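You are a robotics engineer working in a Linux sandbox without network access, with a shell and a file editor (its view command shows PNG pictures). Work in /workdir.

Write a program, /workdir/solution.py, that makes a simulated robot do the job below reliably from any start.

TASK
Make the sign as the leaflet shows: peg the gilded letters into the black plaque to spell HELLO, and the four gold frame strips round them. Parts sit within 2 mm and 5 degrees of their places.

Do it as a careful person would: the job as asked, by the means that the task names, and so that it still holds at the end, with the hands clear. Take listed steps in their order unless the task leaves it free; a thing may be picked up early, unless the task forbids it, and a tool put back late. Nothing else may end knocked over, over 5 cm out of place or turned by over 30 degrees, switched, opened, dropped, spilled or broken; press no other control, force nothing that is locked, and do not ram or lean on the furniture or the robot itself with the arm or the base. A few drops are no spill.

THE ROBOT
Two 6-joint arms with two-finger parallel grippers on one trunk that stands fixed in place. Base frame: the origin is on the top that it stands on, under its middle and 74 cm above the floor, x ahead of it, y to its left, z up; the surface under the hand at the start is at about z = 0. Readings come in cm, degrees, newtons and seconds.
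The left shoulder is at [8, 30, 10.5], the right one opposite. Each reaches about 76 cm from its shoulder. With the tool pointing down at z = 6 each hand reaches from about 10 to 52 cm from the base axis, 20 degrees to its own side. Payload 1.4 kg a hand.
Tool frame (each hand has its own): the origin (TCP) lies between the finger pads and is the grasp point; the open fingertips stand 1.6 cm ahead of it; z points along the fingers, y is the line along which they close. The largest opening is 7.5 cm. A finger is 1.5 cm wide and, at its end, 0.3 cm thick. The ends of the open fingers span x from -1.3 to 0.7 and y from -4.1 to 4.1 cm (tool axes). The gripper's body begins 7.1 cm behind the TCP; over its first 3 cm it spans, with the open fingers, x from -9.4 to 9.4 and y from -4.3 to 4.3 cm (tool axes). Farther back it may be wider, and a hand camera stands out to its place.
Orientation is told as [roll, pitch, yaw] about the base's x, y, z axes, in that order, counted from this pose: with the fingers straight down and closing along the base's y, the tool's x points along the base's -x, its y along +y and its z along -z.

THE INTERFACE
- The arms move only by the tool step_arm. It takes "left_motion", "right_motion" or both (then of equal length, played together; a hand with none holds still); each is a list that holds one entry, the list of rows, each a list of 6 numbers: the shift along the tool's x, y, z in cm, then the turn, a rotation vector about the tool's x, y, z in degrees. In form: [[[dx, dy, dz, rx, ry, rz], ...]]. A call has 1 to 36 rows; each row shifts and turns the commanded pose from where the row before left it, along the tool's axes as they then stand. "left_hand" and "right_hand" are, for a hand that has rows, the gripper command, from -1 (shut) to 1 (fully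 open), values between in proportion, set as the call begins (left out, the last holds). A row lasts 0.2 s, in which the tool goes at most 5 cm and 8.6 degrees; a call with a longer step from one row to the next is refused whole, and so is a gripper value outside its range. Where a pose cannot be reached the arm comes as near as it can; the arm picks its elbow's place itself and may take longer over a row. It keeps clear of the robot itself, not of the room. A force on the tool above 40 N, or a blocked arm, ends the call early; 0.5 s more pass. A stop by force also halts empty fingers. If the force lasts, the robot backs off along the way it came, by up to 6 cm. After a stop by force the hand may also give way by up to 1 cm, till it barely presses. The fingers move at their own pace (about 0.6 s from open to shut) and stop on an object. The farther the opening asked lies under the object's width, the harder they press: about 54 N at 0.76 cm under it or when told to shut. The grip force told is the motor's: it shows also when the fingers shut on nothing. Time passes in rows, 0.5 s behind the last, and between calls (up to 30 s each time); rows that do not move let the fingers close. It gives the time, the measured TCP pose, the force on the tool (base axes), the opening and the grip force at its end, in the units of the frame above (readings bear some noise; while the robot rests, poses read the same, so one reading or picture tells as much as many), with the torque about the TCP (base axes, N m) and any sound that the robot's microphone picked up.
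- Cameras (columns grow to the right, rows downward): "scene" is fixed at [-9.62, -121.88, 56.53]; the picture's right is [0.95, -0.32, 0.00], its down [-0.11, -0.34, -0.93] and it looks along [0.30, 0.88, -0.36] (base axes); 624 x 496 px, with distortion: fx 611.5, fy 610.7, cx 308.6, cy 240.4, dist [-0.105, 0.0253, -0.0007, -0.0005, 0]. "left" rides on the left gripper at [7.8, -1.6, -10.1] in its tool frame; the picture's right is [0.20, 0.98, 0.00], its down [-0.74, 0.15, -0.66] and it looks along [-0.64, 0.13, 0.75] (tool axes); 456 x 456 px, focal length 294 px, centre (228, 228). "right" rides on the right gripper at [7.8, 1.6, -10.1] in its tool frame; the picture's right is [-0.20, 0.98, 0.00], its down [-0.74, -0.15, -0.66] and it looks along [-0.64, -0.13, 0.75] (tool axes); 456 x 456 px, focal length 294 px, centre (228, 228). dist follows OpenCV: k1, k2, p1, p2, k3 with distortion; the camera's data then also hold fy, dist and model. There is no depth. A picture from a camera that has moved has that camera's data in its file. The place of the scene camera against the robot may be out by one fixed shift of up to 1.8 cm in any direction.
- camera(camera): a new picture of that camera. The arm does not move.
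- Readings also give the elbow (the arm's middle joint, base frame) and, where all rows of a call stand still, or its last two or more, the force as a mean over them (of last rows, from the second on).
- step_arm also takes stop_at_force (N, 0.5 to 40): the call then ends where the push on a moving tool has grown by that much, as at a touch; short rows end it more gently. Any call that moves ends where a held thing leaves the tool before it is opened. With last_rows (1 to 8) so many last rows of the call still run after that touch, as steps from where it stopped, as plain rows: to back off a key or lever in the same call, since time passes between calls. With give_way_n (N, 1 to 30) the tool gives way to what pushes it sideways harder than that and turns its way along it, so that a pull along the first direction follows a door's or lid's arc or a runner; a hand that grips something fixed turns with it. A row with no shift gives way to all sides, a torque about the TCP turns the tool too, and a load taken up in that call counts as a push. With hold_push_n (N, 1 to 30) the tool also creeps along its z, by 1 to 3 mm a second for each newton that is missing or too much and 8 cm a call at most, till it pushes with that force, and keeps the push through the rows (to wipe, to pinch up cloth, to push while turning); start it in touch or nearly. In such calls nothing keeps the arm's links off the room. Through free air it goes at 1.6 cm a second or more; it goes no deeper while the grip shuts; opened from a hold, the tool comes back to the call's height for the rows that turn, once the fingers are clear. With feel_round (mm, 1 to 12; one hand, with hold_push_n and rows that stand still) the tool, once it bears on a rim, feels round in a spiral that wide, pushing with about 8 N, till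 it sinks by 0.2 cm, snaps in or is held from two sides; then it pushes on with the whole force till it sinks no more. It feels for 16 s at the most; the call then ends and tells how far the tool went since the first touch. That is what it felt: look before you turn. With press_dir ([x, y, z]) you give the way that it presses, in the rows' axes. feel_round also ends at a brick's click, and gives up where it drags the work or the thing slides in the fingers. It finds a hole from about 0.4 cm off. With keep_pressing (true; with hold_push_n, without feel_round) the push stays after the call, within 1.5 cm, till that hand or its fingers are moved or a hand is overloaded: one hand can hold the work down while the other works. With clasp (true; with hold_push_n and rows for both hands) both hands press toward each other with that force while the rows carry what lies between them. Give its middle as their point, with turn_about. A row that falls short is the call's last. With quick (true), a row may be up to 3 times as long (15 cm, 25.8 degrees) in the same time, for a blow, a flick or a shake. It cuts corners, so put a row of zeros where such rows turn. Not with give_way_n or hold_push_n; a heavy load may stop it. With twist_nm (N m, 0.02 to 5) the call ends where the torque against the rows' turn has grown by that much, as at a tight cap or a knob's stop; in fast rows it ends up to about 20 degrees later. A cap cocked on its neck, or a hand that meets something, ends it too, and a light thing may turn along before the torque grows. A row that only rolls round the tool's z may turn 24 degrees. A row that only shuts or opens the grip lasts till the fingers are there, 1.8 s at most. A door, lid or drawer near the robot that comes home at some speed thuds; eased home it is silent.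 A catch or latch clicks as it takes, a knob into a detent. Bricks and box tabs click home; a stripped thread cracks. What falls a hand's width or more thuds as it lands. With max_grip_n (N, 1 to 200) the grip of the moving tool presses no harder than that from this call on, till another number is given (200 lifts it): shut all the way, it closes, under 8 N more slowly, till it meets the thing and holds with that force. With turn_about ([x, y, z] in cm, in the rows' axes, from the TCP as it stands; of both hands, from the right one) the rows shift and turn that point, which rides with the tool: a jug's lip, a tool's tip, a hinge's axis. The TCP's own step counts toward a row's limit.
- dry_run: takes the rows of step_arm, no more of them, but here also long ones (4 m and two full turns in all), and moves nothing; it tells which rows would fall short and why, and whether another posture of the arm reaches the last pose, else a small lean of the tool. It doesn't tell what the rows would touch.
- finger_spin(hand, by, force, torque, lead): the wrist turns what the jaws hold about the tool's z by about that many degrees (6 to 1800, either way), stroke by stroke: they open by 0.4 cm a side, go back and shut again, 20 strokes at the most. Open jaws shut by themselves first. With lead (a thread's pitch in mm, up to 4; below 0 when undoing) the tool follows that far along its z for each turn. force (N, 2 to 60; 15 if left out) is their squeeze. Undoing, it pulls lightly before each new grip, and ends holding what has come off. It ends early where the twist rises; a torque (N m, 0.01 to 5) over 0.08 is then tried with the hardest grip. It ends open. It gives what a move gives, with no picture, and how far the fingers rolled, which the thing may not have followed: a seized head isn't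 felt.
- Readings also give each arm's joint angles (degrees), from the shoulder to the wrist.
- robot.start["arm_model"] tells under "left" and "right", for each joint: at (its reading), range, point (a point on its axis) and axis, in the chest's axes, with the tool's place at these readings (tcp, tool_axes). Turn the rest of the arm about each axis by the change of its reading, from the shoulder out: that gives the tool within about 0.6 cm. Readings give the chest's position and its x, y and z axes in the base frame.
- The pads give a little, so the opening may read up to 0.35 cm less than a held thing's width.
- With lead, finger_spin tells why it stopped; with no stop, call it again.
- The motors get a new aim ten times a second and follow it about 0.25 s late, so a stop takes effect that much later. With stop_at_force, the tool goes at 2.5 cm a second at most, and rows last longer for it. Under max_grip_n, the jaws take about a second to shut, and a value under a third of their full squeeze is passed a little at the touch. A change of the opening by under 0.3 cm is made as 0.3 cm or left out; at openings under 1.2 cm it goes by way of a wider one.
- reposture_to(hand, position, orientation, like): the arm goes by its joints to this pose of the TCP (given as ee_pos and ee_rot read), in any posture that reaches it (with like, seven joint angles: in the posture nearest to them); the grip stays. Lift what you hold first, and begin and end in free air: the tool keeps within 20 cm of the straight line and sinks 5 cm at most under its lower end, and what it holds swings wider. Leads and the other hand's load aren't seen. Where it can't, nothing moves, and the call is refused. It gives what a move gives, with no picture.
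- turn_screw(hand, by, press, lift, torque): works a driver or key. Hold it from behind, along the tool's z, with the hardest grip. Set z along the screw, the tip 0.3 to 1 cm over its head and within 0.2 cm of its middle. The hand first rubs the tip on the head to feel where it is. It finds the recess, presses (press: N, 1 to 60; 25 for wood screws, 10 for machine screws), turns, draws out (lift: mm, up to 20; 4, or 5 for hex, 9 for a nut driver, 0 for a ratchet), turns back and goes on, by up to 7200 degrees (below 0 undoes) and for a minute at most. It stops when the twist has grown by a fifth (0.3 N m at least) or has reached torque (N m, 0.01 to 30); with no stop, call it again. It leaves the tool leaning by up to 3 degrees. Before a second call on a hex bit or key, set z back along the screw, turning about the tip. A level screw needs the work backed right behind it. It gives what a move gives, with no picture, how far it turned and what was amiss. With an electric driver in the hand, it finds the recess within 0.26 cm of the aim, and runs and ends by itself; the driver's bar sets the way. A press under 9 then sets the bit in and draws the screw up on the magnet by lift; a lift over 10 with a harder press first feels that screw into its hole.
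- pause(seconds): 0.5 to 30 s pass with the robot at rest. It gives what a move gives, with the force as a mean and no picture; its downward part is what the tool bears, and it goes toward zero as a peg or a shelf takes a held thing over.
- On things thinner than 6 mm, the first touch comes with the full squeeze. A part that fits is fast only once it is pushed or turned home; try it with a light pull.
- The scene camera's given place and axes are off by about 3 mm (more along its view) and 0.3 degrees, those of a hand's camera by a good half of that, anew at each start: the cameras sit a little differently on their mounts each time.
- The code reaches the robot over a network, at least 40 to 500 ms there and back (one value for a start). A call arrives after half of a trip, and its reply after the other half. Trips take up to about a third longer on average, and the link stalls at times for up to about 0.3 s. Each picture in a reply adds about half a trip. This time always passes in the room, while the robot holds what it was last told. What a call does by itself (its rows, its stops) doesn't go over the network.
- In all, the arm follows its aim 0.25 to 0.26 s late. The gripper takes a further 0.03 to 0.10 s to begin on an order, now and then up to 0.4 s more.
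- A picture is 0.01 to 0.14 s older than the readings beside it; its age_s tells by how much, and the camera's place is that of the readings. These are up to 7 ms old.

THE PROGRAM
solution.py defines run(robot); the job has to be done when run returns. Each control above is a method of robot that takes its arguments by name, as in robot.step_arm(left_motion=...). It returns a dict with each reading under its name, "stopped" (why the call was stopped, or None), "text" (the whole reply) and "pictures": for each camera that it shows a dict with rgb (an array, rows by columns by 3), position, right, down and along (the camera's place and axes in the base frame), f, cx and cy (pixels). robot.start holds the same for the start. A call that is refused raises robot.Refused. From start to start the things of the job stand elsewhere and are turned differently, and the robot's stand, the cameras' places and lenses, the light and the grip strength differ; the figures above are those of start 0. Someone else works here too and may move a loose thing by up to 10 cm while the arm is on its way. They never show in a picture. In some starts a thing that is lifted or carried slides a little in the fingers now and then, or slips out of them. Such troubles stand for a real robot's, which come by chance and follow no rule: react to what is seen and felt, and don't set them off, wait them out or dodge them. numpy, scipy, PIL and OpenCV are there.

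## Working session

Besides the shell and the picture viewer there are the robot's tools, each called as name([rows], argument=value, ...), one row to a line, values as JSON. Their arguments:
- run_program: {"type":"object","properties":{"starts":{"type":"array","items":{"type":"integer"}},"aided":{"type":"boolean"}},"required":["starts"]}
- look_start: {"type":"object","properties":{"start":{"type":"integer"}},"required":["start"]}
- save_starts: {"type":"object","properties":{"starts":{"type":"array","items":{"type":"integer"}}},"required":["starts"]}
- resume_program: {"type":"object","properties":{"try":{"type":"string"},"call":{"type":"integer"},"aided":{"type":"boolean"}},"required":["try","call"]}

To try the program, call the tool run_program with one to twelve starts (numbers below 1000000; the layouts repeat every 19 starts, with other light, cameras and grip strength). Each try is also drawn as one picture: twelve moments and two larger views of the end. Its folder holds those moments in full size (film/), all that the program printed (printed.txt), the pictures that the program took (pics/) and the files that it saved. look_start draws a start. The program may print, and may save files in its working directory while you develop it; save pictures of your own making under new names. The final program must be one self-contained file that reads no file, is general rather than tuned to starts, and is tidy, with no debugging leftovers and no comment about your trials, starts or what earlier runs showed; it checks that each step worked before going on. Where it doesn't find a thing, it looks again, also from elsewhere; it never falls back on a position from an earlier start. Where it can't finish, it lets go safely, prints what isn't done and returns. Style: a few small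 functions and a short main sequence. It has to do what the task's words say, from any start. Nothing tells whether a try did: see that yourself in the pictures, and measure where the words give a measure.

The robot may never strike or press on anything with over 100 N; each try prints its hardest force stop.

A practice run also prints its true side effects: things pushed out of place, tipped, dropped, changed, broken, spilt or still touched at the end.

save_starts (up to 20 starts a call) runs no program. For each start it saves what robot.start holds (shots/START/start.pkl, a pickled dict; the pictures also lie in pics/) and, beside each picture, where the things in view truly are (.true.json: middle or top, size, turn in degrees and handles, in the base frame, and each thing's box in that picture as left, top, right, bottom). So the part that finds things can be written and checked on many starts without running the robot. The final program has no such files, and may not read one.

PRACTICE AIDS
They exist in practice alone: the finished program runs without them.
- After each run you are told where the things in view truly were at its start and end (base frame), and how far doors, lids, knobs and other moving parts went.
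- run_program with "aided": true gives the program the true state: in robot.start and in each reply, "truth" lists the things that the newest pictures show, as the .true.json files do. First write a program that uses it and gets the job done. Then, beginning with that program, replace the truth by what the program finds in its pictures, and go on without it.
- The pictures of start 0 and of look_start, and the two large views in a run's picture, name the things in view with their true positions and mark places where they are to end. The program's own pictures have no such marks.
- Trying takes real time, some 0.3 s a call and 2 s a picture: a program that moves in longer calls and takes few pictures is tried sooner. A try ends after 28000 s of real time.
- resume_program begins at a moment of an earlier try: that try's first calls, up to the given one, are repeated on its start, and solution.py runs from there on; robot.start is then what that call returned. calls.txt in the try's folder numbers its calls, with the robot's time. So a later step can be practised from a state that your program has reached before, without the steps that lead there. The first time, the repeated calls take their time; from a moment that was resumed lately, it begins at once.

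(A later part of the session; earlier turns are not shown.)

```bash
cd /workdir; cat src/f_room.py src/g_calibration.py
```

```text
# -------------------------------------------------------------------------------------------- room

LOOKS = orientations(8)
HEADROOM, LIFT = 7.0, 3.0
# The project board with its blocks and rails, in the frame of the plaque where it first lies.
BOARD = [((-36, -7.4, -3), (36, 18.6, -1.3)), ((-34, -3, -3), (-20.8, 13.5, -0.3)),
         ((19.5, -3.9, -3), (25.5, 3.1, -0.3)), ((-8.4, 9, -3), (-7.6, 17, -0.3)), ((7.6, 9, -3), (8.4, 17, -0.3)),
         ((21, 7.25, -3), (30, 8.15, -0.3)), ((21, 14.25, -3), (30, 15.15, -0.3))]
LEAFLET = ((0, -21.5, 0), (20, 21.5, 31))
LEAFLET_LEAN = 29
TRUNK = [((-5, -5, 0), (5, 5, 10)), ((-30, -2.5, 0), (2.5, 2.5, 24)), ((-30, -2.5, 0), (-2, 2.5, 90))]


def boxes_distance(points, T, boxes):
    local = apply(inv(T), points.reshape(-1, 3)).astype(np.float32)
    return np.min([box_distance(local, *box) for box in boxes], 0).reshape(points.shape[:-1])


class Cell:
    """The two arms and what is known of the things round them."""

    def __init__(self, robot):
        self.arms = [Arm(robot, "left", 1), Arm(robot, "right", -1)]
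        self.plaque = self.board = self.leaflet = self.in_work = None
        self.parts, self.setbacks = [], collections.Counter()

    def other(self, arm):
        return self.arms[arm is self.arms[0]]

    def missing(self):
        """The names of the parts whose whereabouts are not known."""
        return KIT - collections.Counter(part.name for part in self.parts)

    def forget(self, in_doubt):
        """Drops what is known of the loose parts that are in doubt."""
        self.parts = [part for part in self.parts if part.seat is not None or not in_doubt(part)]

    def patience_used(self):
        """The number of setbacks at the present stage of the job."""
        return self.setbacks[sum(part.seat is not None for part in self.parts)]

    def whim(self, count=None):
        """Random costs, so that a plan that has failed is not made again and again."""
        return RANDOM.uniform(0, min(3 * self.patience_used(), 9), count)

    def tall_distance(self, points):
        """How far points are from the trunk and the leaflet, or from where the latter may stand."""
        trunk = boxes_distance(points, pose(), TRUNK)
        if self.leaflet is None:
            return np.minimum(trunk, 0.9 * (44 + 0.5 * points[..., 2] - points[..., 0]))
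        return np.minimum(trunk, boxes_distance(points, self.leaflet, [LEAFLET]))

    def ground_distance(self, points):
        return np.minimum(np.minimum(points[..., 2], boxes_distance(points, self.board, BOARD)),
                          boxes_distance(points, self.plaque, [((-15, -5.6, -3), (15, 5.6, 0))]))

    def air_gap(self, arm, q, alone=False, headroom=HEADROOM, width=None):
        """The clearance of the arm and its load on their way over the parts, at each joint position.

        `alone` supposes that the other arm gets out of the way.
        """
        points = arm.points(width)
        centres, radii = arm_balls(arm.side, q + arm.errors[6:12])
        points = np.concatenate([apply(arm.tool(q), points), centres[:, 5:]], 1)
        gaps = np.minimum(self.tall_distance(points), points[..., 2] - headroom + 2)
        shoulder = box_distance(points - (6, -30 * arm.side, 0), (-4, -4, 0), (4, 4, 25))
        gaps = np.minimum(gaps, shoulder if alone else self.other(arm).distance(points) - 1)
        gaps[:, 5 - len(radii):] -= radii[5:]
        own = norm(points[:, :5 - len(radii), None] - centres[:, None, :6], axis=3) - radii[:6]
        return np.minimum(np.minimum(gaps.min(1), own.min((1, 2))), joint_margin(q))

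    def finger_room(self, arm, tool, width, part):
        """The room that the hand has to spare among the things on the table, other than that part."""
        local = np.vstack([hand_points(arm.side, width), finger_points(width) - 1.5 * Z])
        points = apply(tool, local)
        gaps = [self.ground_distance(points)] + [other.distance(points) - 0.1 for other in self.parts
                                                 if other is not part and norm(other.pose[:3, 3] - tool[:3, 3]) < 30]
        return (np.min(gaps, 0) - 0.07 * (1.5 - local[:, 2])).min()

    def view_of(self, view, part=None):
        """The view without the known parts that stand in front of this one, or without all of them."""
        eye = view.camera[:3, 3]
        reach = part.distance(eye[None]) + 1 if part else np.inf
        return view.without([hull for other in self.parts if other is not part and other.distance(eye[None]) < reach
                             for hull in other.hulls()])


def overhead(arm, tool):
    """The joints for the tool raised till the hand and its load clear the parts, leaning where it has to."""
    q = within_limits(arm.joints_for(over(tool, np.arange(0, 20, 0.5)[:, None])), 2)
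    return q[np.argmax(apply(arm.tool(q), arm.points())[..., 2].min(1) > HEADROOM)]


def withdraw(arm, way):
    """Moves the tool straight that way, then up clear of the parts."""
    clear = arm.attainable(shift(way) @ arm.tool())
    arm.glide(clear, 1.2)
    arm.sweep([overhead(arm, clear)])


def rise(arm):
    """Lifts a hand that is down among the parts."""
    if apply(arm.tool(), arm.points())[:, 2].min() < HEADROOM - 1.5:
        withdraw(arm, LIFT * Z)


def route(cell, arm, goal):
    """The corners of a free way to a joint position, or None."""
    start = arm.joints
    need = min(2, cell.air_gap(arm, np.array([start, goal])).min() - 0.3)

    def free(a, b):
        path = np.linspace(a, b, int(np.abs(b - a).max() / 4) + 3)
        return all(cell.air_gap(arm, part).min() > need for part in (path[2::5], path))

    if free(start, goal):
        return [goal]
    reached = [[[start]], [[goal]]]
    backed = arm.joints_for(arm.tool(np.array([goal, start]))[:, None] @ shift(np.c_[[-6, -12]] * Z)).reshape(-1, 6)
    strays = start + (goal - start) * RANDOM.uniform(size=(200, 1)) + RANDOM.normal(0, np.c_[10:50:0.2], (200, 6))
    for via in within_limits(np.vstack([strays[:8], backed, strays[8:]]), 4):
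        if cell.air_gap(arm, via[None])[0] < 2:
            continue
        links = [next((way + [via] for way in ways[:7] if free(way[-1], via)), None) for ways in reached]
        if all(links):
            return links[0][1:] + links[1][-2::-1]
        for ways, link in zip(reached, links):
            ways += [link] if link else []


def travel(cell, arm, goal):
    rise(arm)
    corners = route(cell, arm, goal)
    if corners is None:
        raise Setback("there is no free way for the arm")
    stopped = arm.sweep(corners)
    if stopped:
        raise Setback(stopped)


def park(cell, arm):
    """Takes the hand out to its own side, clear of the work."""
    goal = arm.joints_for(pose(rot(60 * arm.side * Z) @ rot(-25 * Y) @ FINGERS_DOWN, (17, 49 * arm.side, 22)))
    if np.abs(goal - arm.joints).max() > 8:
        travel(cell, arm, goal)


def in_sight(cameras, points):
    """Which points each camera would show beyond its fingers."""
    x, y, z = np.moveaxis(apply(inv(cameras), points), -1, 0)
    return (np.abs(x) < 0.72 * z) & (y > -0.73 * z) & (y < -0.17 * z) & (z < 52)


def viewpoints(arm, points, distance):
    """Joint positions from which the camera has all the points in sight, and its way of looking from each."""
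    camera = arm.camera()
    ray = camera[:3, :3] @ unit(np.array([0, -0.43, 1]))
    turns = rot(RANDOM.normal(0, 20, 3)) @ LOOKS
    turns = turns[turns[:, 2] @ ray < -0.45]
    aims = camera[:3, 3] + ray * distance * RANDOM.uniform(1, 1.2, (len(turns), 1))
    tools = pose(turns, np.mean(points, 0) - (turns @ aims[..., None])[..., 0])
    keep = in_sight(tools @ camera, points).all(1) & (joint_margin(solve_joints(arm.side, tools)) > 0)
    q = arm.joints_for(tools[keep])
    return q[joint_margin(q) > 4], (turns[keep] @ ray)[joint_margin(q) > 4]


def look_from(cell, arm, options, costs):
    """Takes a picture from the cheapest of the joint positions that the arm can get to."""
    rise(arm)
    order = np.argsort(costs + 0.1 * np.abs(options - arm.joints).max(1))
    for k in range(0, len(order), 20):
        batch = options[order[k:k + 20]]
        for q in batch[cell.air_gap(arm, batch) > 2][:2]:
            corners = route(cell, arm, q)
            if corners and not arm.sweep(corners):
                return arm.look()
    raise Setback("there is no place to look from")


# ------------------------------------------------------------------------------------- calibration


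def dark_spots(view):
    """The middles of the small dark patches on a dark ground."""
    grey = view.image.mean(2)
    ground = cv2.medianBlur(grey.astype(np.uint8), 21).astype(np.float32)
    depth = 1 - (cv2.GaussianBlur(grey, (0, 0), 0.7) + 3) / (ground + 3)
    _, _, stats, middles = cv2.connectedComponentsWithStats(((depth > 0.25) & (ground < 90)).astype(np.uint8))
    round_ = (stats[:, 4] > 5) & (stats[:, 4] < 250) & (stats[:, 2:4].max(1) < 2.5 * stats[:, 2:4].min(1))
    black = cv2.blur(view.maps["black"], (13, 13))
    return middles[round_ & (lookup(view.free, middles) > 0.99) & (lookup(black, middles) > 0.35)]


def sight_plaque(view):
    """The plaque's pose as its holes show it, with the word running to the robot's right, or None."""
    spots = dark_spots(view)
    if not 8 < len(spots) < 60:
        return None
    places, best = view.on_level(spots, PLAQUE_TOP), (0, None)
    for turn in rot(np.arange(-180, 0, 2)[:, None] * Z):
        shifts = (places[:, None] - HOLES @ turn.T).astype(np.float32)
        trials = shifts[:, 2:8].reshape(-1, 3)
        votes = np.maximum(1 - norm(trials[:, None, None] - shifts, axis=3).min(1) / 1.2, 0).sum(1)
        if votes.max() > best[0]:
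            best = votes.max(), pose(turn, trials[votes.argmax()])
    T = best[1]
    for reach in (12, 8, 5, 3, 1.5, 1):
        misses = norm(view.project(apply(T, HOLES))[:, None] - spots, axis=2)
        found = misses.min(1) < reach
        if found.sum() < 9 or reach < 2 and found[10:].sum() < 3:
            return None
        holes, pixels = HOLES[found], spots[misses.argmin(1)[found]]
        T = T @ twist(least_squares(lambda x: (view.project(apply(T @ twist(x), holes)) - pixels).ravel(),
                                    np.zeros(6), loss="soft_l1").x)
    return T if angle(T[:3, 2], Z) < 12 else None


def fingertip_pixel(grey, guess):
    """The top of the dark fingertip that shows near the guessed pixel."""
    left, top = np.round(guess).astype(int) - (18, 16)
    patch = cv2.resize(grey[top:top + 40, left:left + 36], None, fx=4, fy=4, interpolation=cv2.INTER_CUBIC)
    dark = patch < (np.percentile(patch, 5) + np.median(patch[:40])) / 2
    count, labels = cv2.connectedComponents(dark.astype(np.uint8))
    rows, columns = np.nonzero(labels == np.bincount(labels[-1], minlength=count + 1)[1:].argmax() + 1)
    if len(rows) < 100:
        return guess
    return np.array([columns[rows < rows[6] + 16].mean(), rows[6]]) / 4 - 0.375 + (left, top)


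def fit_arms(cell, sightings):
    """Finds the errors of both arms, and the plaque's place, that make all pictures of it agree."""
    data, first = [], cell.plaque
    for arm in cell.arms:
        joints, views, plaques = zip(*sightings[arm])
        tips = FINGERTIP * [[1, -1, 1], [1, 1, 1]] + np.outer([-0.5, 0.5], arm.width * Y)
        grey = np.percentile([view.image.max(2) for view in views], 75, axis=0).astype(np.float32)
        pixels = np.array([fingertip_pixel(grey, p) for p in views[0].project(apply(views[0].tool, tips))])
        data.append((arm, np.array(joints), np.array(plaques), tips, (pixels - views[0].centre) / views[0].focal))

    def misfits(x):
        cell.plaque = first @ twist(np.r_[x[:2], 0, 0, 0, x[2]])
        rows = []
        for (arm, joints, plaques, tips, rays), errors in zip(data, x[3:].reshape(2, -1)):
            arm.errors = errors
            off = untwist(inv(cell.plaque) @ arm.tool(joints) @ arm.camera() @ plaques)
            local = apply(inv(arm.camera()), tips)
            rows += [(off / (0.05, 0.05, 0.06, 0.25, 0.15, 0.12)).ravel(), errors / DOUBT,
                     (local[:, :2] / local[:, 2:] - rays).ravel() / 0.0012]
        return np.concatenate(rows)

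    start = np.concatenate([np.zeros(3)] + [arm.errors for arm in cell.arms])
    rough = least_squares(misfits, start, max_nfev=4).x
    misfits(least_squares(misfits, rough, loss="soft_l1", f_scale=2, max_nfev=10).x)


def level(T):
    return pose(rot(np.degrees(np.arctan2(T[1, 0], T[0, 0])) * Z), (T[0, 3], T[1, 3], PLAQUE_TOP))


def find_plaque(cell, arm):
    for centre in grid([28, 20, 38], [0, 12, -12]):
        area = grid([-6, 6], [-16, 16], [PLAQUE_TOP]) + np.r_[centre, 0]
        options, sights = viewpoints(arm, area, 34)
        found = sight_plaque(look_from(cell, arm, options, angle(sights, -Z)))
        if found is not None:
            return level(found)
    raise Setback("the plaque is nowhere to be seen")


def sight_plaque_often(cell, arm, count):
    """Pictures of the plaque from unlike postures: joints, view and the plaque in the camera's frame."""
    sightings, tried = [], [arm.joints]
    while len(sightings) < count:
        if len(tried) > 3 * count:
            raise Setback("the plaque's holes do not show")
        holes = HOLES[HOLES[:, 0] * (len(tried) % 3 - 1) > -4]
        options, sights = viewpoints(arm, apply(cell.plaque, holes), RANDOM.uniform(22, 30))
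        novelty = norm(options[:, None] - np.array(tried), axis=2).min(1)
        view = look_from(cell, arm, options, 2 * np.maximum(angle(sights, -Z) - 45, 0) - 0.3 * novelty)
        tried.append(arm.joints)
        found = sight_plaque(view)
        if found is not None:
            sightings.append((arm.joints, view, inv(view.camera) @ found))
    return sightings


def calibrate(cell):
    sightings = {}
    for arm in cell.arms:
        park(cell, cell.other(arm))
        if cell.plaque is None:
            cell.plaque = find_plaque(cell, arm)
        sightings[arm] = sight_plaque_often(cell, arm, 13)
    fit_arms(cell, sightings)
    cell.board = cell.plaque
```

```bash
cd /workdir; cat src/h_survey.py src/i_plan.py
```

```text
# ------------------------------------------------------------------------------------------ survey

TURNS = orientations(20)
# The printed letters along the leaflet's lower row, as strokes: to the left of its middle, and up the sheet.
PRINTS = [((19, 4.6), (19.6, 7)), ((16.7, 6), (15.9, 8.5)), ((2.5, 6.4), (-2.1, 5.4)), ((-5.7, 8.1), (-10.2, 7.2)),
          ((-13.5, 6.9), (-18.5, 6.7))]


def scan(cell, arm, spots):
    """Pictures that between them show these spots of the table."""
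    views = []
    park(cell, cell.other(arm))
    while len(spots):
        target = spots[norm(spots - arm.tool()[:3, 3], axis=1).argmax()]
        near = spots[norm(spots - target, axis=1) < 25].mean(0)
        options, sights = map(np.vstack, zip(*(viewpoints(arm, [aim], 31) for aim in (target, near))))
        seen = in_sight(arm.tool(options) @ arm.camera(), spots)
        gain = seen @ np.exp(-norm(spots - target, axis=1) / 30)
        try:
            views.append(look_from(cell, arm, options, np.maximum(angle(sights, -Z) - 25, 0) - 2 * gain))
            spots = spots[~in_sight(views[-1].camera, spots)]
        except Setback:
            pass
        spots = spots[norm(spots - target, axis=1) > 1]
    return views


def sample(views, colour, points, blur):
    """For each view the colour's strength at the points, and whether the view shows them."""
    for view in views:
        pixels = view.project(points)
        ahead = (points - view.camera[:3, 3]) @ view.camera[:3, 2] > 8
        yield lookup(cv2.GaussianBlur(view.maps[colour], (0, 0), blur), pixels), lookup(view.free, pixels) * ahead


def find_leaflet(cell, views):
    """The pose of the leaflet's foot, from the row of printed letters near it."""
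    prints = np.vstack([np.linspace((0, *a), (0, *b), 3) for a, b in PRINTS])
    best = np.array([24.0, 0, 0])
    for step, reach, blur in ((0.8, (9, 14, 4), 6), (0.2, (4, 4, 4), 3)):
        trials = best + grid(*[np.arange(-k, k + 1) for k in reach]) * step * (1, 1, 2.5)
        stands = pose(rot((90 + trials[:, 2:]) * Z), trials[:, [1, 0, 2]] * (1, 1, 0) - PLAQUE_TOP * Z)
        stands = cell.plaque @ stands @ pose(rot(LEAFLET_LEAN * Y))
        strength, shown = np.moveaxis(list(sample(views, "magenta", apply(stands, prints), blur)), 1, 0)
        scores = ((np.minimum(strength, 0.4) * shown).sum(0) / (shown.sum(0) + 0.5)).mean(1)
        best = trials[scores.argmax()]
    return stands[scores.argmax()] if scores.max() > 0.15 else None


def top_view(cell, views, colour):
    """A map of the table's loose things of that colour, and the place of each of its cells."""
    places = grid(np.arange(0, 60, 0.4), np.arange(-66, 66, 0.4), [2]).reshape(150, -1, 3)
    total = weights = 1e-6
    for view, (strength, shown) in zip(views, sample(views, colour, places, 1)):
        clear = np.ones_like(view.free)
        if cell.leaflet is not None:
            sheet = [grid([0], (y, y + 7), (z, z + 3)) for y in range(-21, 21, 7) for z in range(3, 30, 3)]
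            view.paint(clear, apply(cell.leaflet, sheet), 0)
        for part in cell.parts:
            view.paint(clear, part.hulls(), 0, 4)
        pixels = view.project(places)
        weight = shown * lookup(clear * (1 - 0.9 * view.glare), pixels) * unit(view.camera[:3, 3] - places)[..., 2] ** 6
        total, weights = total + strength * weight, weights + weight
    return np.float32(total / (weights + 0.01)), places


def bar(length, width, turn):
    """A filter that averages a map over a bar turned by that angle."""
    reach = np.arange(-int(length / 0.8) - 1, int(length / 0.8) + 2) * 0.4
    local = grid(reach, reach, [0]) @ rot(turn * Z)
    inside = ramp(-box_distance(local, (-length / 2, -width / 2, -1), (length / 2, width / 2, 1)), -0.2, 0.2)
    return inside.reshape(len(reach), -1) / inside.sum()


def leads(cell, views):
    """Where unknown parts seem to lie: the names they may have, and a rough pose."""
    found = []
    for colour, kinds in (("magenta", [("HELO", 3, 3, 0.15)]), ("gold", [(["long strip"], 28, 0.8, 0.55),
                                                                       (["short strip"], 9.5, 0.8, 0.45)])):
        image, places = top_view(cell, views, colour)
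        for names, length, width, least in kinds:
            turns = np.arange(0, 180, 2 if length > 3 else 180)
            filters = [bar(length, width, turn) for turn in turns]
            for _ in range(8):
                matches = np.array([cv2.filter2D(image, -1, kernel) for kernel in filters])
                best = np.unravel_index(matches.argmax(), matches.shape)
                if matches[best] < least:
                    break
                T = pose(rot(turns[best[0]] * Z), places[best[1:]])
                found.append((names, T))
                half = np.array([length, width, 1]) / 2
                image[box_distance(apply(inv(T), places), -half, half) < (1.2 if length > 3 else 2.2)] = 0
    return found


def strip_guesses(shape, T, views):
    """A strip near a rough pose, on each of its faces and either way round."""
    moves = RANDOM.normal(0, 1, (1000, 6)) * (0.7, 0.6, 0.7, 0, 130 / shape.length, 50 / shape.length)
    best = search(shape, T @ twist(moves) @ shift(-shape.middle), views, 1, (0, 1, 1))[0]
    across = unit(np.cross(Z, best[:3, 0]))
    axis = pose(np.transpose([best[:3, 0], across, np.cross(best[:3, 0], across)]), at(best, shape.middle))
    return flips(shape, axis @ shift(-shape.middle))


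def letter_guesses(shape, T, views):
    """The likeliest poses of a letter near a rough place."""
    places = T[:3, 3] + grid(span(-2.5, 2.5, 0.3), span(-2.5, 2.5, 0.3), span(-1.3, 2.5, 0.3))
    maps = [cv2.GaussianBlur(view.votes(shape.colour) + 0.42, (0, 0), 16) for view in views]
    votes = sum(np.log(lookup(image, view.project(places))) for view, image in zip(views, maps))
    return search(shape, pose(TURNS, places[votes.argmax()]) @ shift(-shape.patches.mean(0)), views, 4, (1, 1, 1))


def flips(shape, T):
    """The poses in which the part fills much the same box as in this one."""
    rolls = rot(np.c_[0:360:90 if shape.colour == "gold" else 180] * X)
    turns = pose(np.vstack([rolls, rot(180 * Z) @ rolls])[:len(rolls) * (3 - len(shape.twins))])
    return T @ shift(shape.middle) @ turns @ shift(-shape.middle)


def trial(cell, name, T, views):
    """Fits the named part from that pose, and scores the fit by the pictures and by how it rests on the ground."""
    shape = SHAPES[name]
    slack = (1, 0.5, 0.5, 1, 10, 10) if shape.colour == "gold" else (1, 1, 1, 30, 30, 30)
    fit = fit_pose(shape, fit_pose(shape, T, views, frame=T @ shift(shape.middle), slack=slack).pose, views, FINE)
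    skin = apply(fit.pose, shape.skin)
    adrift = min(abs(cell.ground_distance(points).min()) for points in (skin, skin[shape.skin[:, 2] > -0.01]))
    sunk = -min(skin[:, 2].min(), boxes_distance(skin, cell.board, BOARD[:1]).min())
    return fit.evidence - len(views) * np.clip((adrift - 0.3, sunk - 0.3), 0, 0.5) @ (4, 10), name, fit


def recognise(cell, names, T, views):
    """The unlike fits of the named parts near a rough pose, as (score, name, fit), the best first."""
    guesses = strip_guesses if "strip" in names[0] else letter_guesses
    found = [trial(cell, name, start, views) for name in names for start in guesses(SHAPES[name], T, views)]
    found.sort(key=lambda entry: -entry[0])
    for rank in (0, 1):
        box = found[rank][2].pose
        found += [trial(cell, name, start, views) for name in names for start in flips(SHAPES[name], box)]
    found.sort(key=lambda entry: -entry[0])
    kinds = [[entry for entry in found if entry[1] == name] for name in names]
    return sorted((kind[k] for name, kind in zip(names, kinds)
                   for k in unlike(SHAPES[name], np.array([fit.pose for _, _, fit in kind]), 2)), key=lambda entry: -entry[0])


def look_at(cell, points, earlier, arms=None):
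    """A picture of the points from a side that the earlier views were not taken from, across a row of them."""
    middle, row = np.mean(points, 0), unit(points[-1] - points[0])
    seen = [middle - view.camera[:3, 3] for view in earlier if in_sight(view.camera, middle[None])[0]]
    region = (np.array(points)[:, None] + grid([-2, 2], [-2, 2], [-1, 1])).reshape(-1, 3)
    arms = arms or sorted(cell.arms, key=lambda arm: abs(middle[1] - 30 * arm.side))
    for arm in arms:
        other = cell.other(arm)
        options, sights = map(np.vstack, zip(*(viewpoints(arm, region, distance) for distance in (19, 24, 30))))
        if len(options):
            if not other.load:
                park(cell, other)
            novelty = np.min([np.full(len(sights), 55)] + [angle(sights, way) for way in seen], 0)
            hidden = np.mean([(other.distance(point - sights[:, None] * np.c_[3:21:3]) < 0.5).any(1)
                              for point in points], 0)
            distance = norm((arm.tool(options) @ arm.camera())[:, :3, 3] - middle, axis=1)
            costs = (angle(sights, -Z) - 38) ** 2 / 25 - novelty + 40 * (sights @ row) ** 2 + 100 * hidden + 2 * distance
            with contextlib.suppress(Setback):
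                return look_from(cell, arm, options, costs).without(other.hulls())
    raise Setback("there is no place to look from")


def sections(shape):
    """Rows of points on a part, each to be seen in one picture: all of a small part, each end of a long one."""
    reach = max(shape.length / 2 - 3, 0)
    rows = [(-reach - 2, 4 - reach), (reach - 4, reach + 2)] if reach > 5 else [(-reach, reach)]
    return np.multiply.outer(rows, X)


def inspect(cell, names, T):
    """Looks at a thing from several sides till it is clear what it is and how it lies."""
    rows, views = apply(T, sections(SHAPES[names[0]])), []
    for count in (4 - len(rows), 1, 2):
        for points in np.repeat(rows, count, 0):
            views.append(cell.view_of(look_at(cell, points, views)))
        (score, name, fit), *others = recognise(cell, names, T, views)
        log('inspect', name, untwist(fit.pose), round(score), [(n[:2], round(s)) for s, n, _ in others[:2]], fit.clarity.round(2), round(fit.showing, 2))  # DEV
        if fit.showing < 0.3:
            return None
        lead = 0.7 if "strip" in name else 2
        if sure(fit, 0.07) and all(rival < score - lead * len(views) for rival, _, _ in others):
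            break
    for k, view in enumerate(views): snap(f'inspect{k}', view, SHAPES[name], fit.pose, rows[k * len(rows) // 4 % len(rows)].mean(0))  # DEV
    return Part(name, fit.pose) if sure(fit) else None


def survey(cell, middle=(30, 0), reach=100):
    """Finds and measures the missing parts within that reach of a point of the table."""
    spots, views = grid(span(10, 56, 4), span(-56, 56, 4), [2]), []
    spots = spots[norm(spots[:, :2] - middle, axis=1) < reach]
    for arm in cell.arms[::-1]:
        mine = (spots[:, 1] * arm.side >= 0) & (norm(spots[:, :2] - (6, 30 * arm.side), axis=1) > 8)
        views += scan(cell, arm, spots[mine]) if mine.any() else []
    if cell.leaflet is None and reach >= 100:
        cell.leaflet = find_leaflet(cell, views)
    for names, T in leads(cell, views):
        with contextlib.suppress(Setback):
            part = set(names) & set(cell.missing()) and inspect(cell, names, T)
            if part and all(other.distance(apply(part.pose, part.shape.patches)).min() > -0.4 for other in cell.parts):
                cell.parts.append(part)
    surplus = collections.Counter(part.name for part in cell.parts) - KIT
    cell.forget(lambda part: part.name in surplus)


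# ---------------------------------------------------------------------------------------- planning

# A way for an arm to hold a part: the tool's pose in the part's frame, the width pinched, and a cost.
Hold = collections.namedtuple("Hold", "arm tool width cost")
# What to do with a hold: peg the part into a seat, or pass it to the taking hold, at a meeting or else by the table.
Way = collections.namedtuple("Way", "cost hold seat taking meeting", defaults=[None] * 4)
PAD = grid([-0.4, 0, 0.4], [0], np.arange(-0.4, 1.5, 0.2))
GRIP_ROOM, RELEASE_ROOM, STANDOFF = 1.4, 0.6, 4.5
HANDOVER_COST, RELAY_COST = 12, 18
MEETINGS = pose(orientations(15), grid([22, 32], [-9, 0, 9], [15, 22, 30])[:, None]).reshape(-1, 4, 4)


@functools.cache
def all_holds(arm, shape):
    """Every hold in which both pads bear well on the part and nothing else touches it."""
    holds = []
    for (k, (x, y, axis, width)), way, turn, depth in itertools.product(
            enumerate(shape.pinches), (1, -1), range(0, 360, 15), (0.15, 0.42, 1.0)):
        along = rot(turn * axis) @ (X if axis[2] else -Z)
        tool = pose(np.transpose([np.cross(way * axis, along), way * axis, along]),
                    (x, y, THICK / 2) + (depth - 1.5) * along)
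        bearing = min((shape.distance(apply(tool, PAD + side * (width / 2 - 0.1) * Y)) < 0).sum() for side in (1, -1))
        skin = apply(inv(tool), shape.skin)
        if bearing >= 11 and body_distance(skin, arm.side).min() > 1 and finger_distance(skin, width + 0.3).min() > 0.1:
            holds.append(Hold(arm, tool, width, 30 / min(bearing, 20) + (k >= shape.firm) + 0.1 * k))
    return holds


def reach_cost(cell, hold, T, part, room, overrun):
    """The cost of having the hand at a part with this pose, among the things on the table; it may be infinite.

    On the way in and out the joints may overrun their limits by so much, which is made good by leaning.
    """
    arm, tool = hold.arm, T @ hold.tool
    lean = angle(tool[:3, 2], -Z)
    if lean > 60:
        return np.inf
    tools = np.array([tool, tool @ shift(-STANDOFF * Z), over(tool, LIFT)])
    q = solve_joints(arm.side, inv(twist(arm.errors[:6])) @ tools) - arm.errors[6:12]
    margin = (joint_margin(q) + (0, overrun + 3, overrun)).min()
    spare = cell.finger_room(arm, tool, hold.width + room, part) if margin > 0 else -np.inf
    gap = cell.air_gap(arm, within_limits(q, 2), True, -3, hold.width + room).min() if spare > -0.15 else -np.inf
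    if gap < -0.5:
        return np.inf
    tight = 0.15 / max(spare, 0.1) + 60 * max(0.1 - spare, 0) + 8 * max(1.2 - gap, 0)
    return (lean / 25) ** 2 + 15 / (margin + 0.5) + tight + cell.whim()


def pegging(cell, hold, part, seat):
    """The way to peg the part in with this hold, the better way round if it fits both; its cost may be infinite."""
    tool, gold = hold.tool, part.shape.colour == "gold"
    askew = norm((tool[:3, 3] + tool[:3, 2] - part.shape.pegs.mean(0))[:2])
    if angle(tool[:3, 2], -Z) > 40 or abs(tool[2, 1]) > 0.3 or askew > 2.8:
        return Way(np.inf)
    stretch = max(norm((cell.plaque @ seat)[:2, 3] - (6, 30 * hold.arm.side)) - 43, 0)
    cost = hold.cost + askew + 20 * max(askew - 2.1, 0) + stretch / 2 + gold * (5 * max(2 - tool[2, 3], 0) + stretch)
    return cheapest(Way(cost + reach_cost(cell, hold, cell.plaque @ seat @ twin, part, RELEASE_ROOM, 0), hold, seat @ twin)
                    for twin in part.shape.twins)


def relay(cell, hold, wanted):
    """The way by the table, to be picked up in a wanted hold; a last resort unless the part comes to lie upright."""
    if wanted and angle(hold.tool[:3, 2], -Z) < 40:
        return Way(hold.cost + RELAY_COST + wanted[0].cost + cell.whim(), hold, None, wanted[0])
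    return Way(hold.cost + 80, hold)


def cheapest(ways):
    return min(ways, key=lambda way: way.cost, default=Way(np.inf))


def priced(holds, price):
    """The holds that have a finite price, with it added to their cost, the cheapest first."""
    holds = [hold._replace(cost=hold.cost + price(hold)) for hold in holds]
    return sorted((hold for hold in holds if np.isfinite(hold.cost)), key=lambda hold: hold.cost)


def hands_gap(first, second):
    """The clearance between two hands on one part, with their fingers shut or open."""
    if angle(first.tool[:3, 2], second.tool[:3, 2]) < 55:
        return 0
    gaps = []
    for a, b in ((first, second), (second, first)):
        points = np.vstack([hand_points(b.arm.side, b.width + room) for room in (0, GRIP_ROOM)])
        points = apply(inv(a.tool) @ b.tool, points)
        gaps += [body_distance(points, a.arm.side).min() / 4]
        gaps += [finger_distance(points, a.width + room).min() for room in (0, GRIP_ROOM)]
    return min(gaps)


@functools.cache
def meeting_tools(arm):
    """The tool poses in which the arm can offer a part, and its joint margins there."""
    margins = joint_margin(solve_joints(arm.side, MEETINGS) - arm.errors[6:12])
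    return MEETINGS[margins > 8], margins[margins > 8]


def meeting(cell, part, giving, taking):
    """The cost and the part's pose for passing it from one hold to another; the cost may be infinite."""
    tools, margins = meeting_tools(giving.arm)
    poses = tools @ inv(giving.tool)
    for hold, back in ((taking, 0), (taking, STANDOFF), (giving, STANDOFF)):
        q = solve_joints(hold.arm.side, poses @ hold.tool @ shift(-back * Z)) - hold.arm.errors[6:12]
        margins = np.minimum(margins, joint_margin(q))
        poses, margins = poses[margins > 8], margins[margins > 8]
    costs = 30 / margins + poses[:, 2, 3] / 10 + cell.whim(len(poses)) / 4
    for k in np.argsort(costs)[:12]:
        pair = copy.copy(cell)
        pair.arms = [copy.copy(arm) for arm in cell.arms]
        for arm, hold in zip(pair.arms, (giving, taking)[::giving.arm.side]):
            arm.load, arm.width = None, hold.width + GRIP_ROOM
            arm.joints = arm.joints_for(poses[k] @ hold.tool @ shift(-STANDOFF * Z))
        skin = apply(poses[k], part.shape.skin)
        if (min(cell.tall_distance(skin).min(), skin[:, 2].min() - HEADROOM) > 2
                and all(pair.air_gap(arm, arm.joints[None])[0] > 2 for arm in pair.arms)):
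            return costs[k], poses[k]
    return np.inf, None


def handovers(cell, part, holds, wanted):
    """Ways to pass the part from one of the holds to a wanted one."""
    pairs = sorted(((a, b) for a in holds for b in wanted if a.arm is not b.arm), key=lambda p: p[0].cost + p[1].cost)
    roomy = ((a, b, gap) for a, b in pairs[:4000] if (gap := hands_gap(a, b)) > 0.4)
    for giving, taking, gap in itertools.islice(roomy, 40):
        cost, T = meeting(cell, part, giving, taking)
        if T is not None:
            yield Way(giving.cost + taking.cost + cost + 1 / gap + HANDOVER_COST - 4, giving, None, taking, T)


def plan(cell, part, seat, holds):
    """The best way on from one of these holds, which come with the cheapest first."""
    def onward(hold):
        partners = (goal for goal in wanted if goal.arm is not hold.arm and hands_gap(hold, goal) > 0.5)
        return next((goal.cost + HANDOVER_COST for goal in partners), np.inf)

    best = cheapest(pegging(cell, hold, part, seat) for hold in holds)
    if holds and best.cost > holds[0].cost + 5 + HANDOVER_COST:
        every = [hold for arm in cell.arms for hold in all_holds(arm, part.shape)]
        wanted = priced(every, lambda hold: pegging(cell, hold, part, seat).cost - hold.cost)
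        best = cheapest([best, *handovers(cell, part, holds, wanted), *(relay(cell, hold, wanted) for hold in holds)])
        if best.cost > holds[0].cost + 10 + 2 * HANDOVER_COST:
            best = cheapest([best, *handovers(cell, part, holds, priced(every, onward))])
    return best


def plan_pick(cell, part, seat):
    every = [hold for arm in cell.arms for hold in all_holds(arm, part.shape)]
    return plan(cell, part, seat, priced(every, lambda hold: reach_cost(cell, hold, part.pose, part, GRIP_ROOM, 10)))
```

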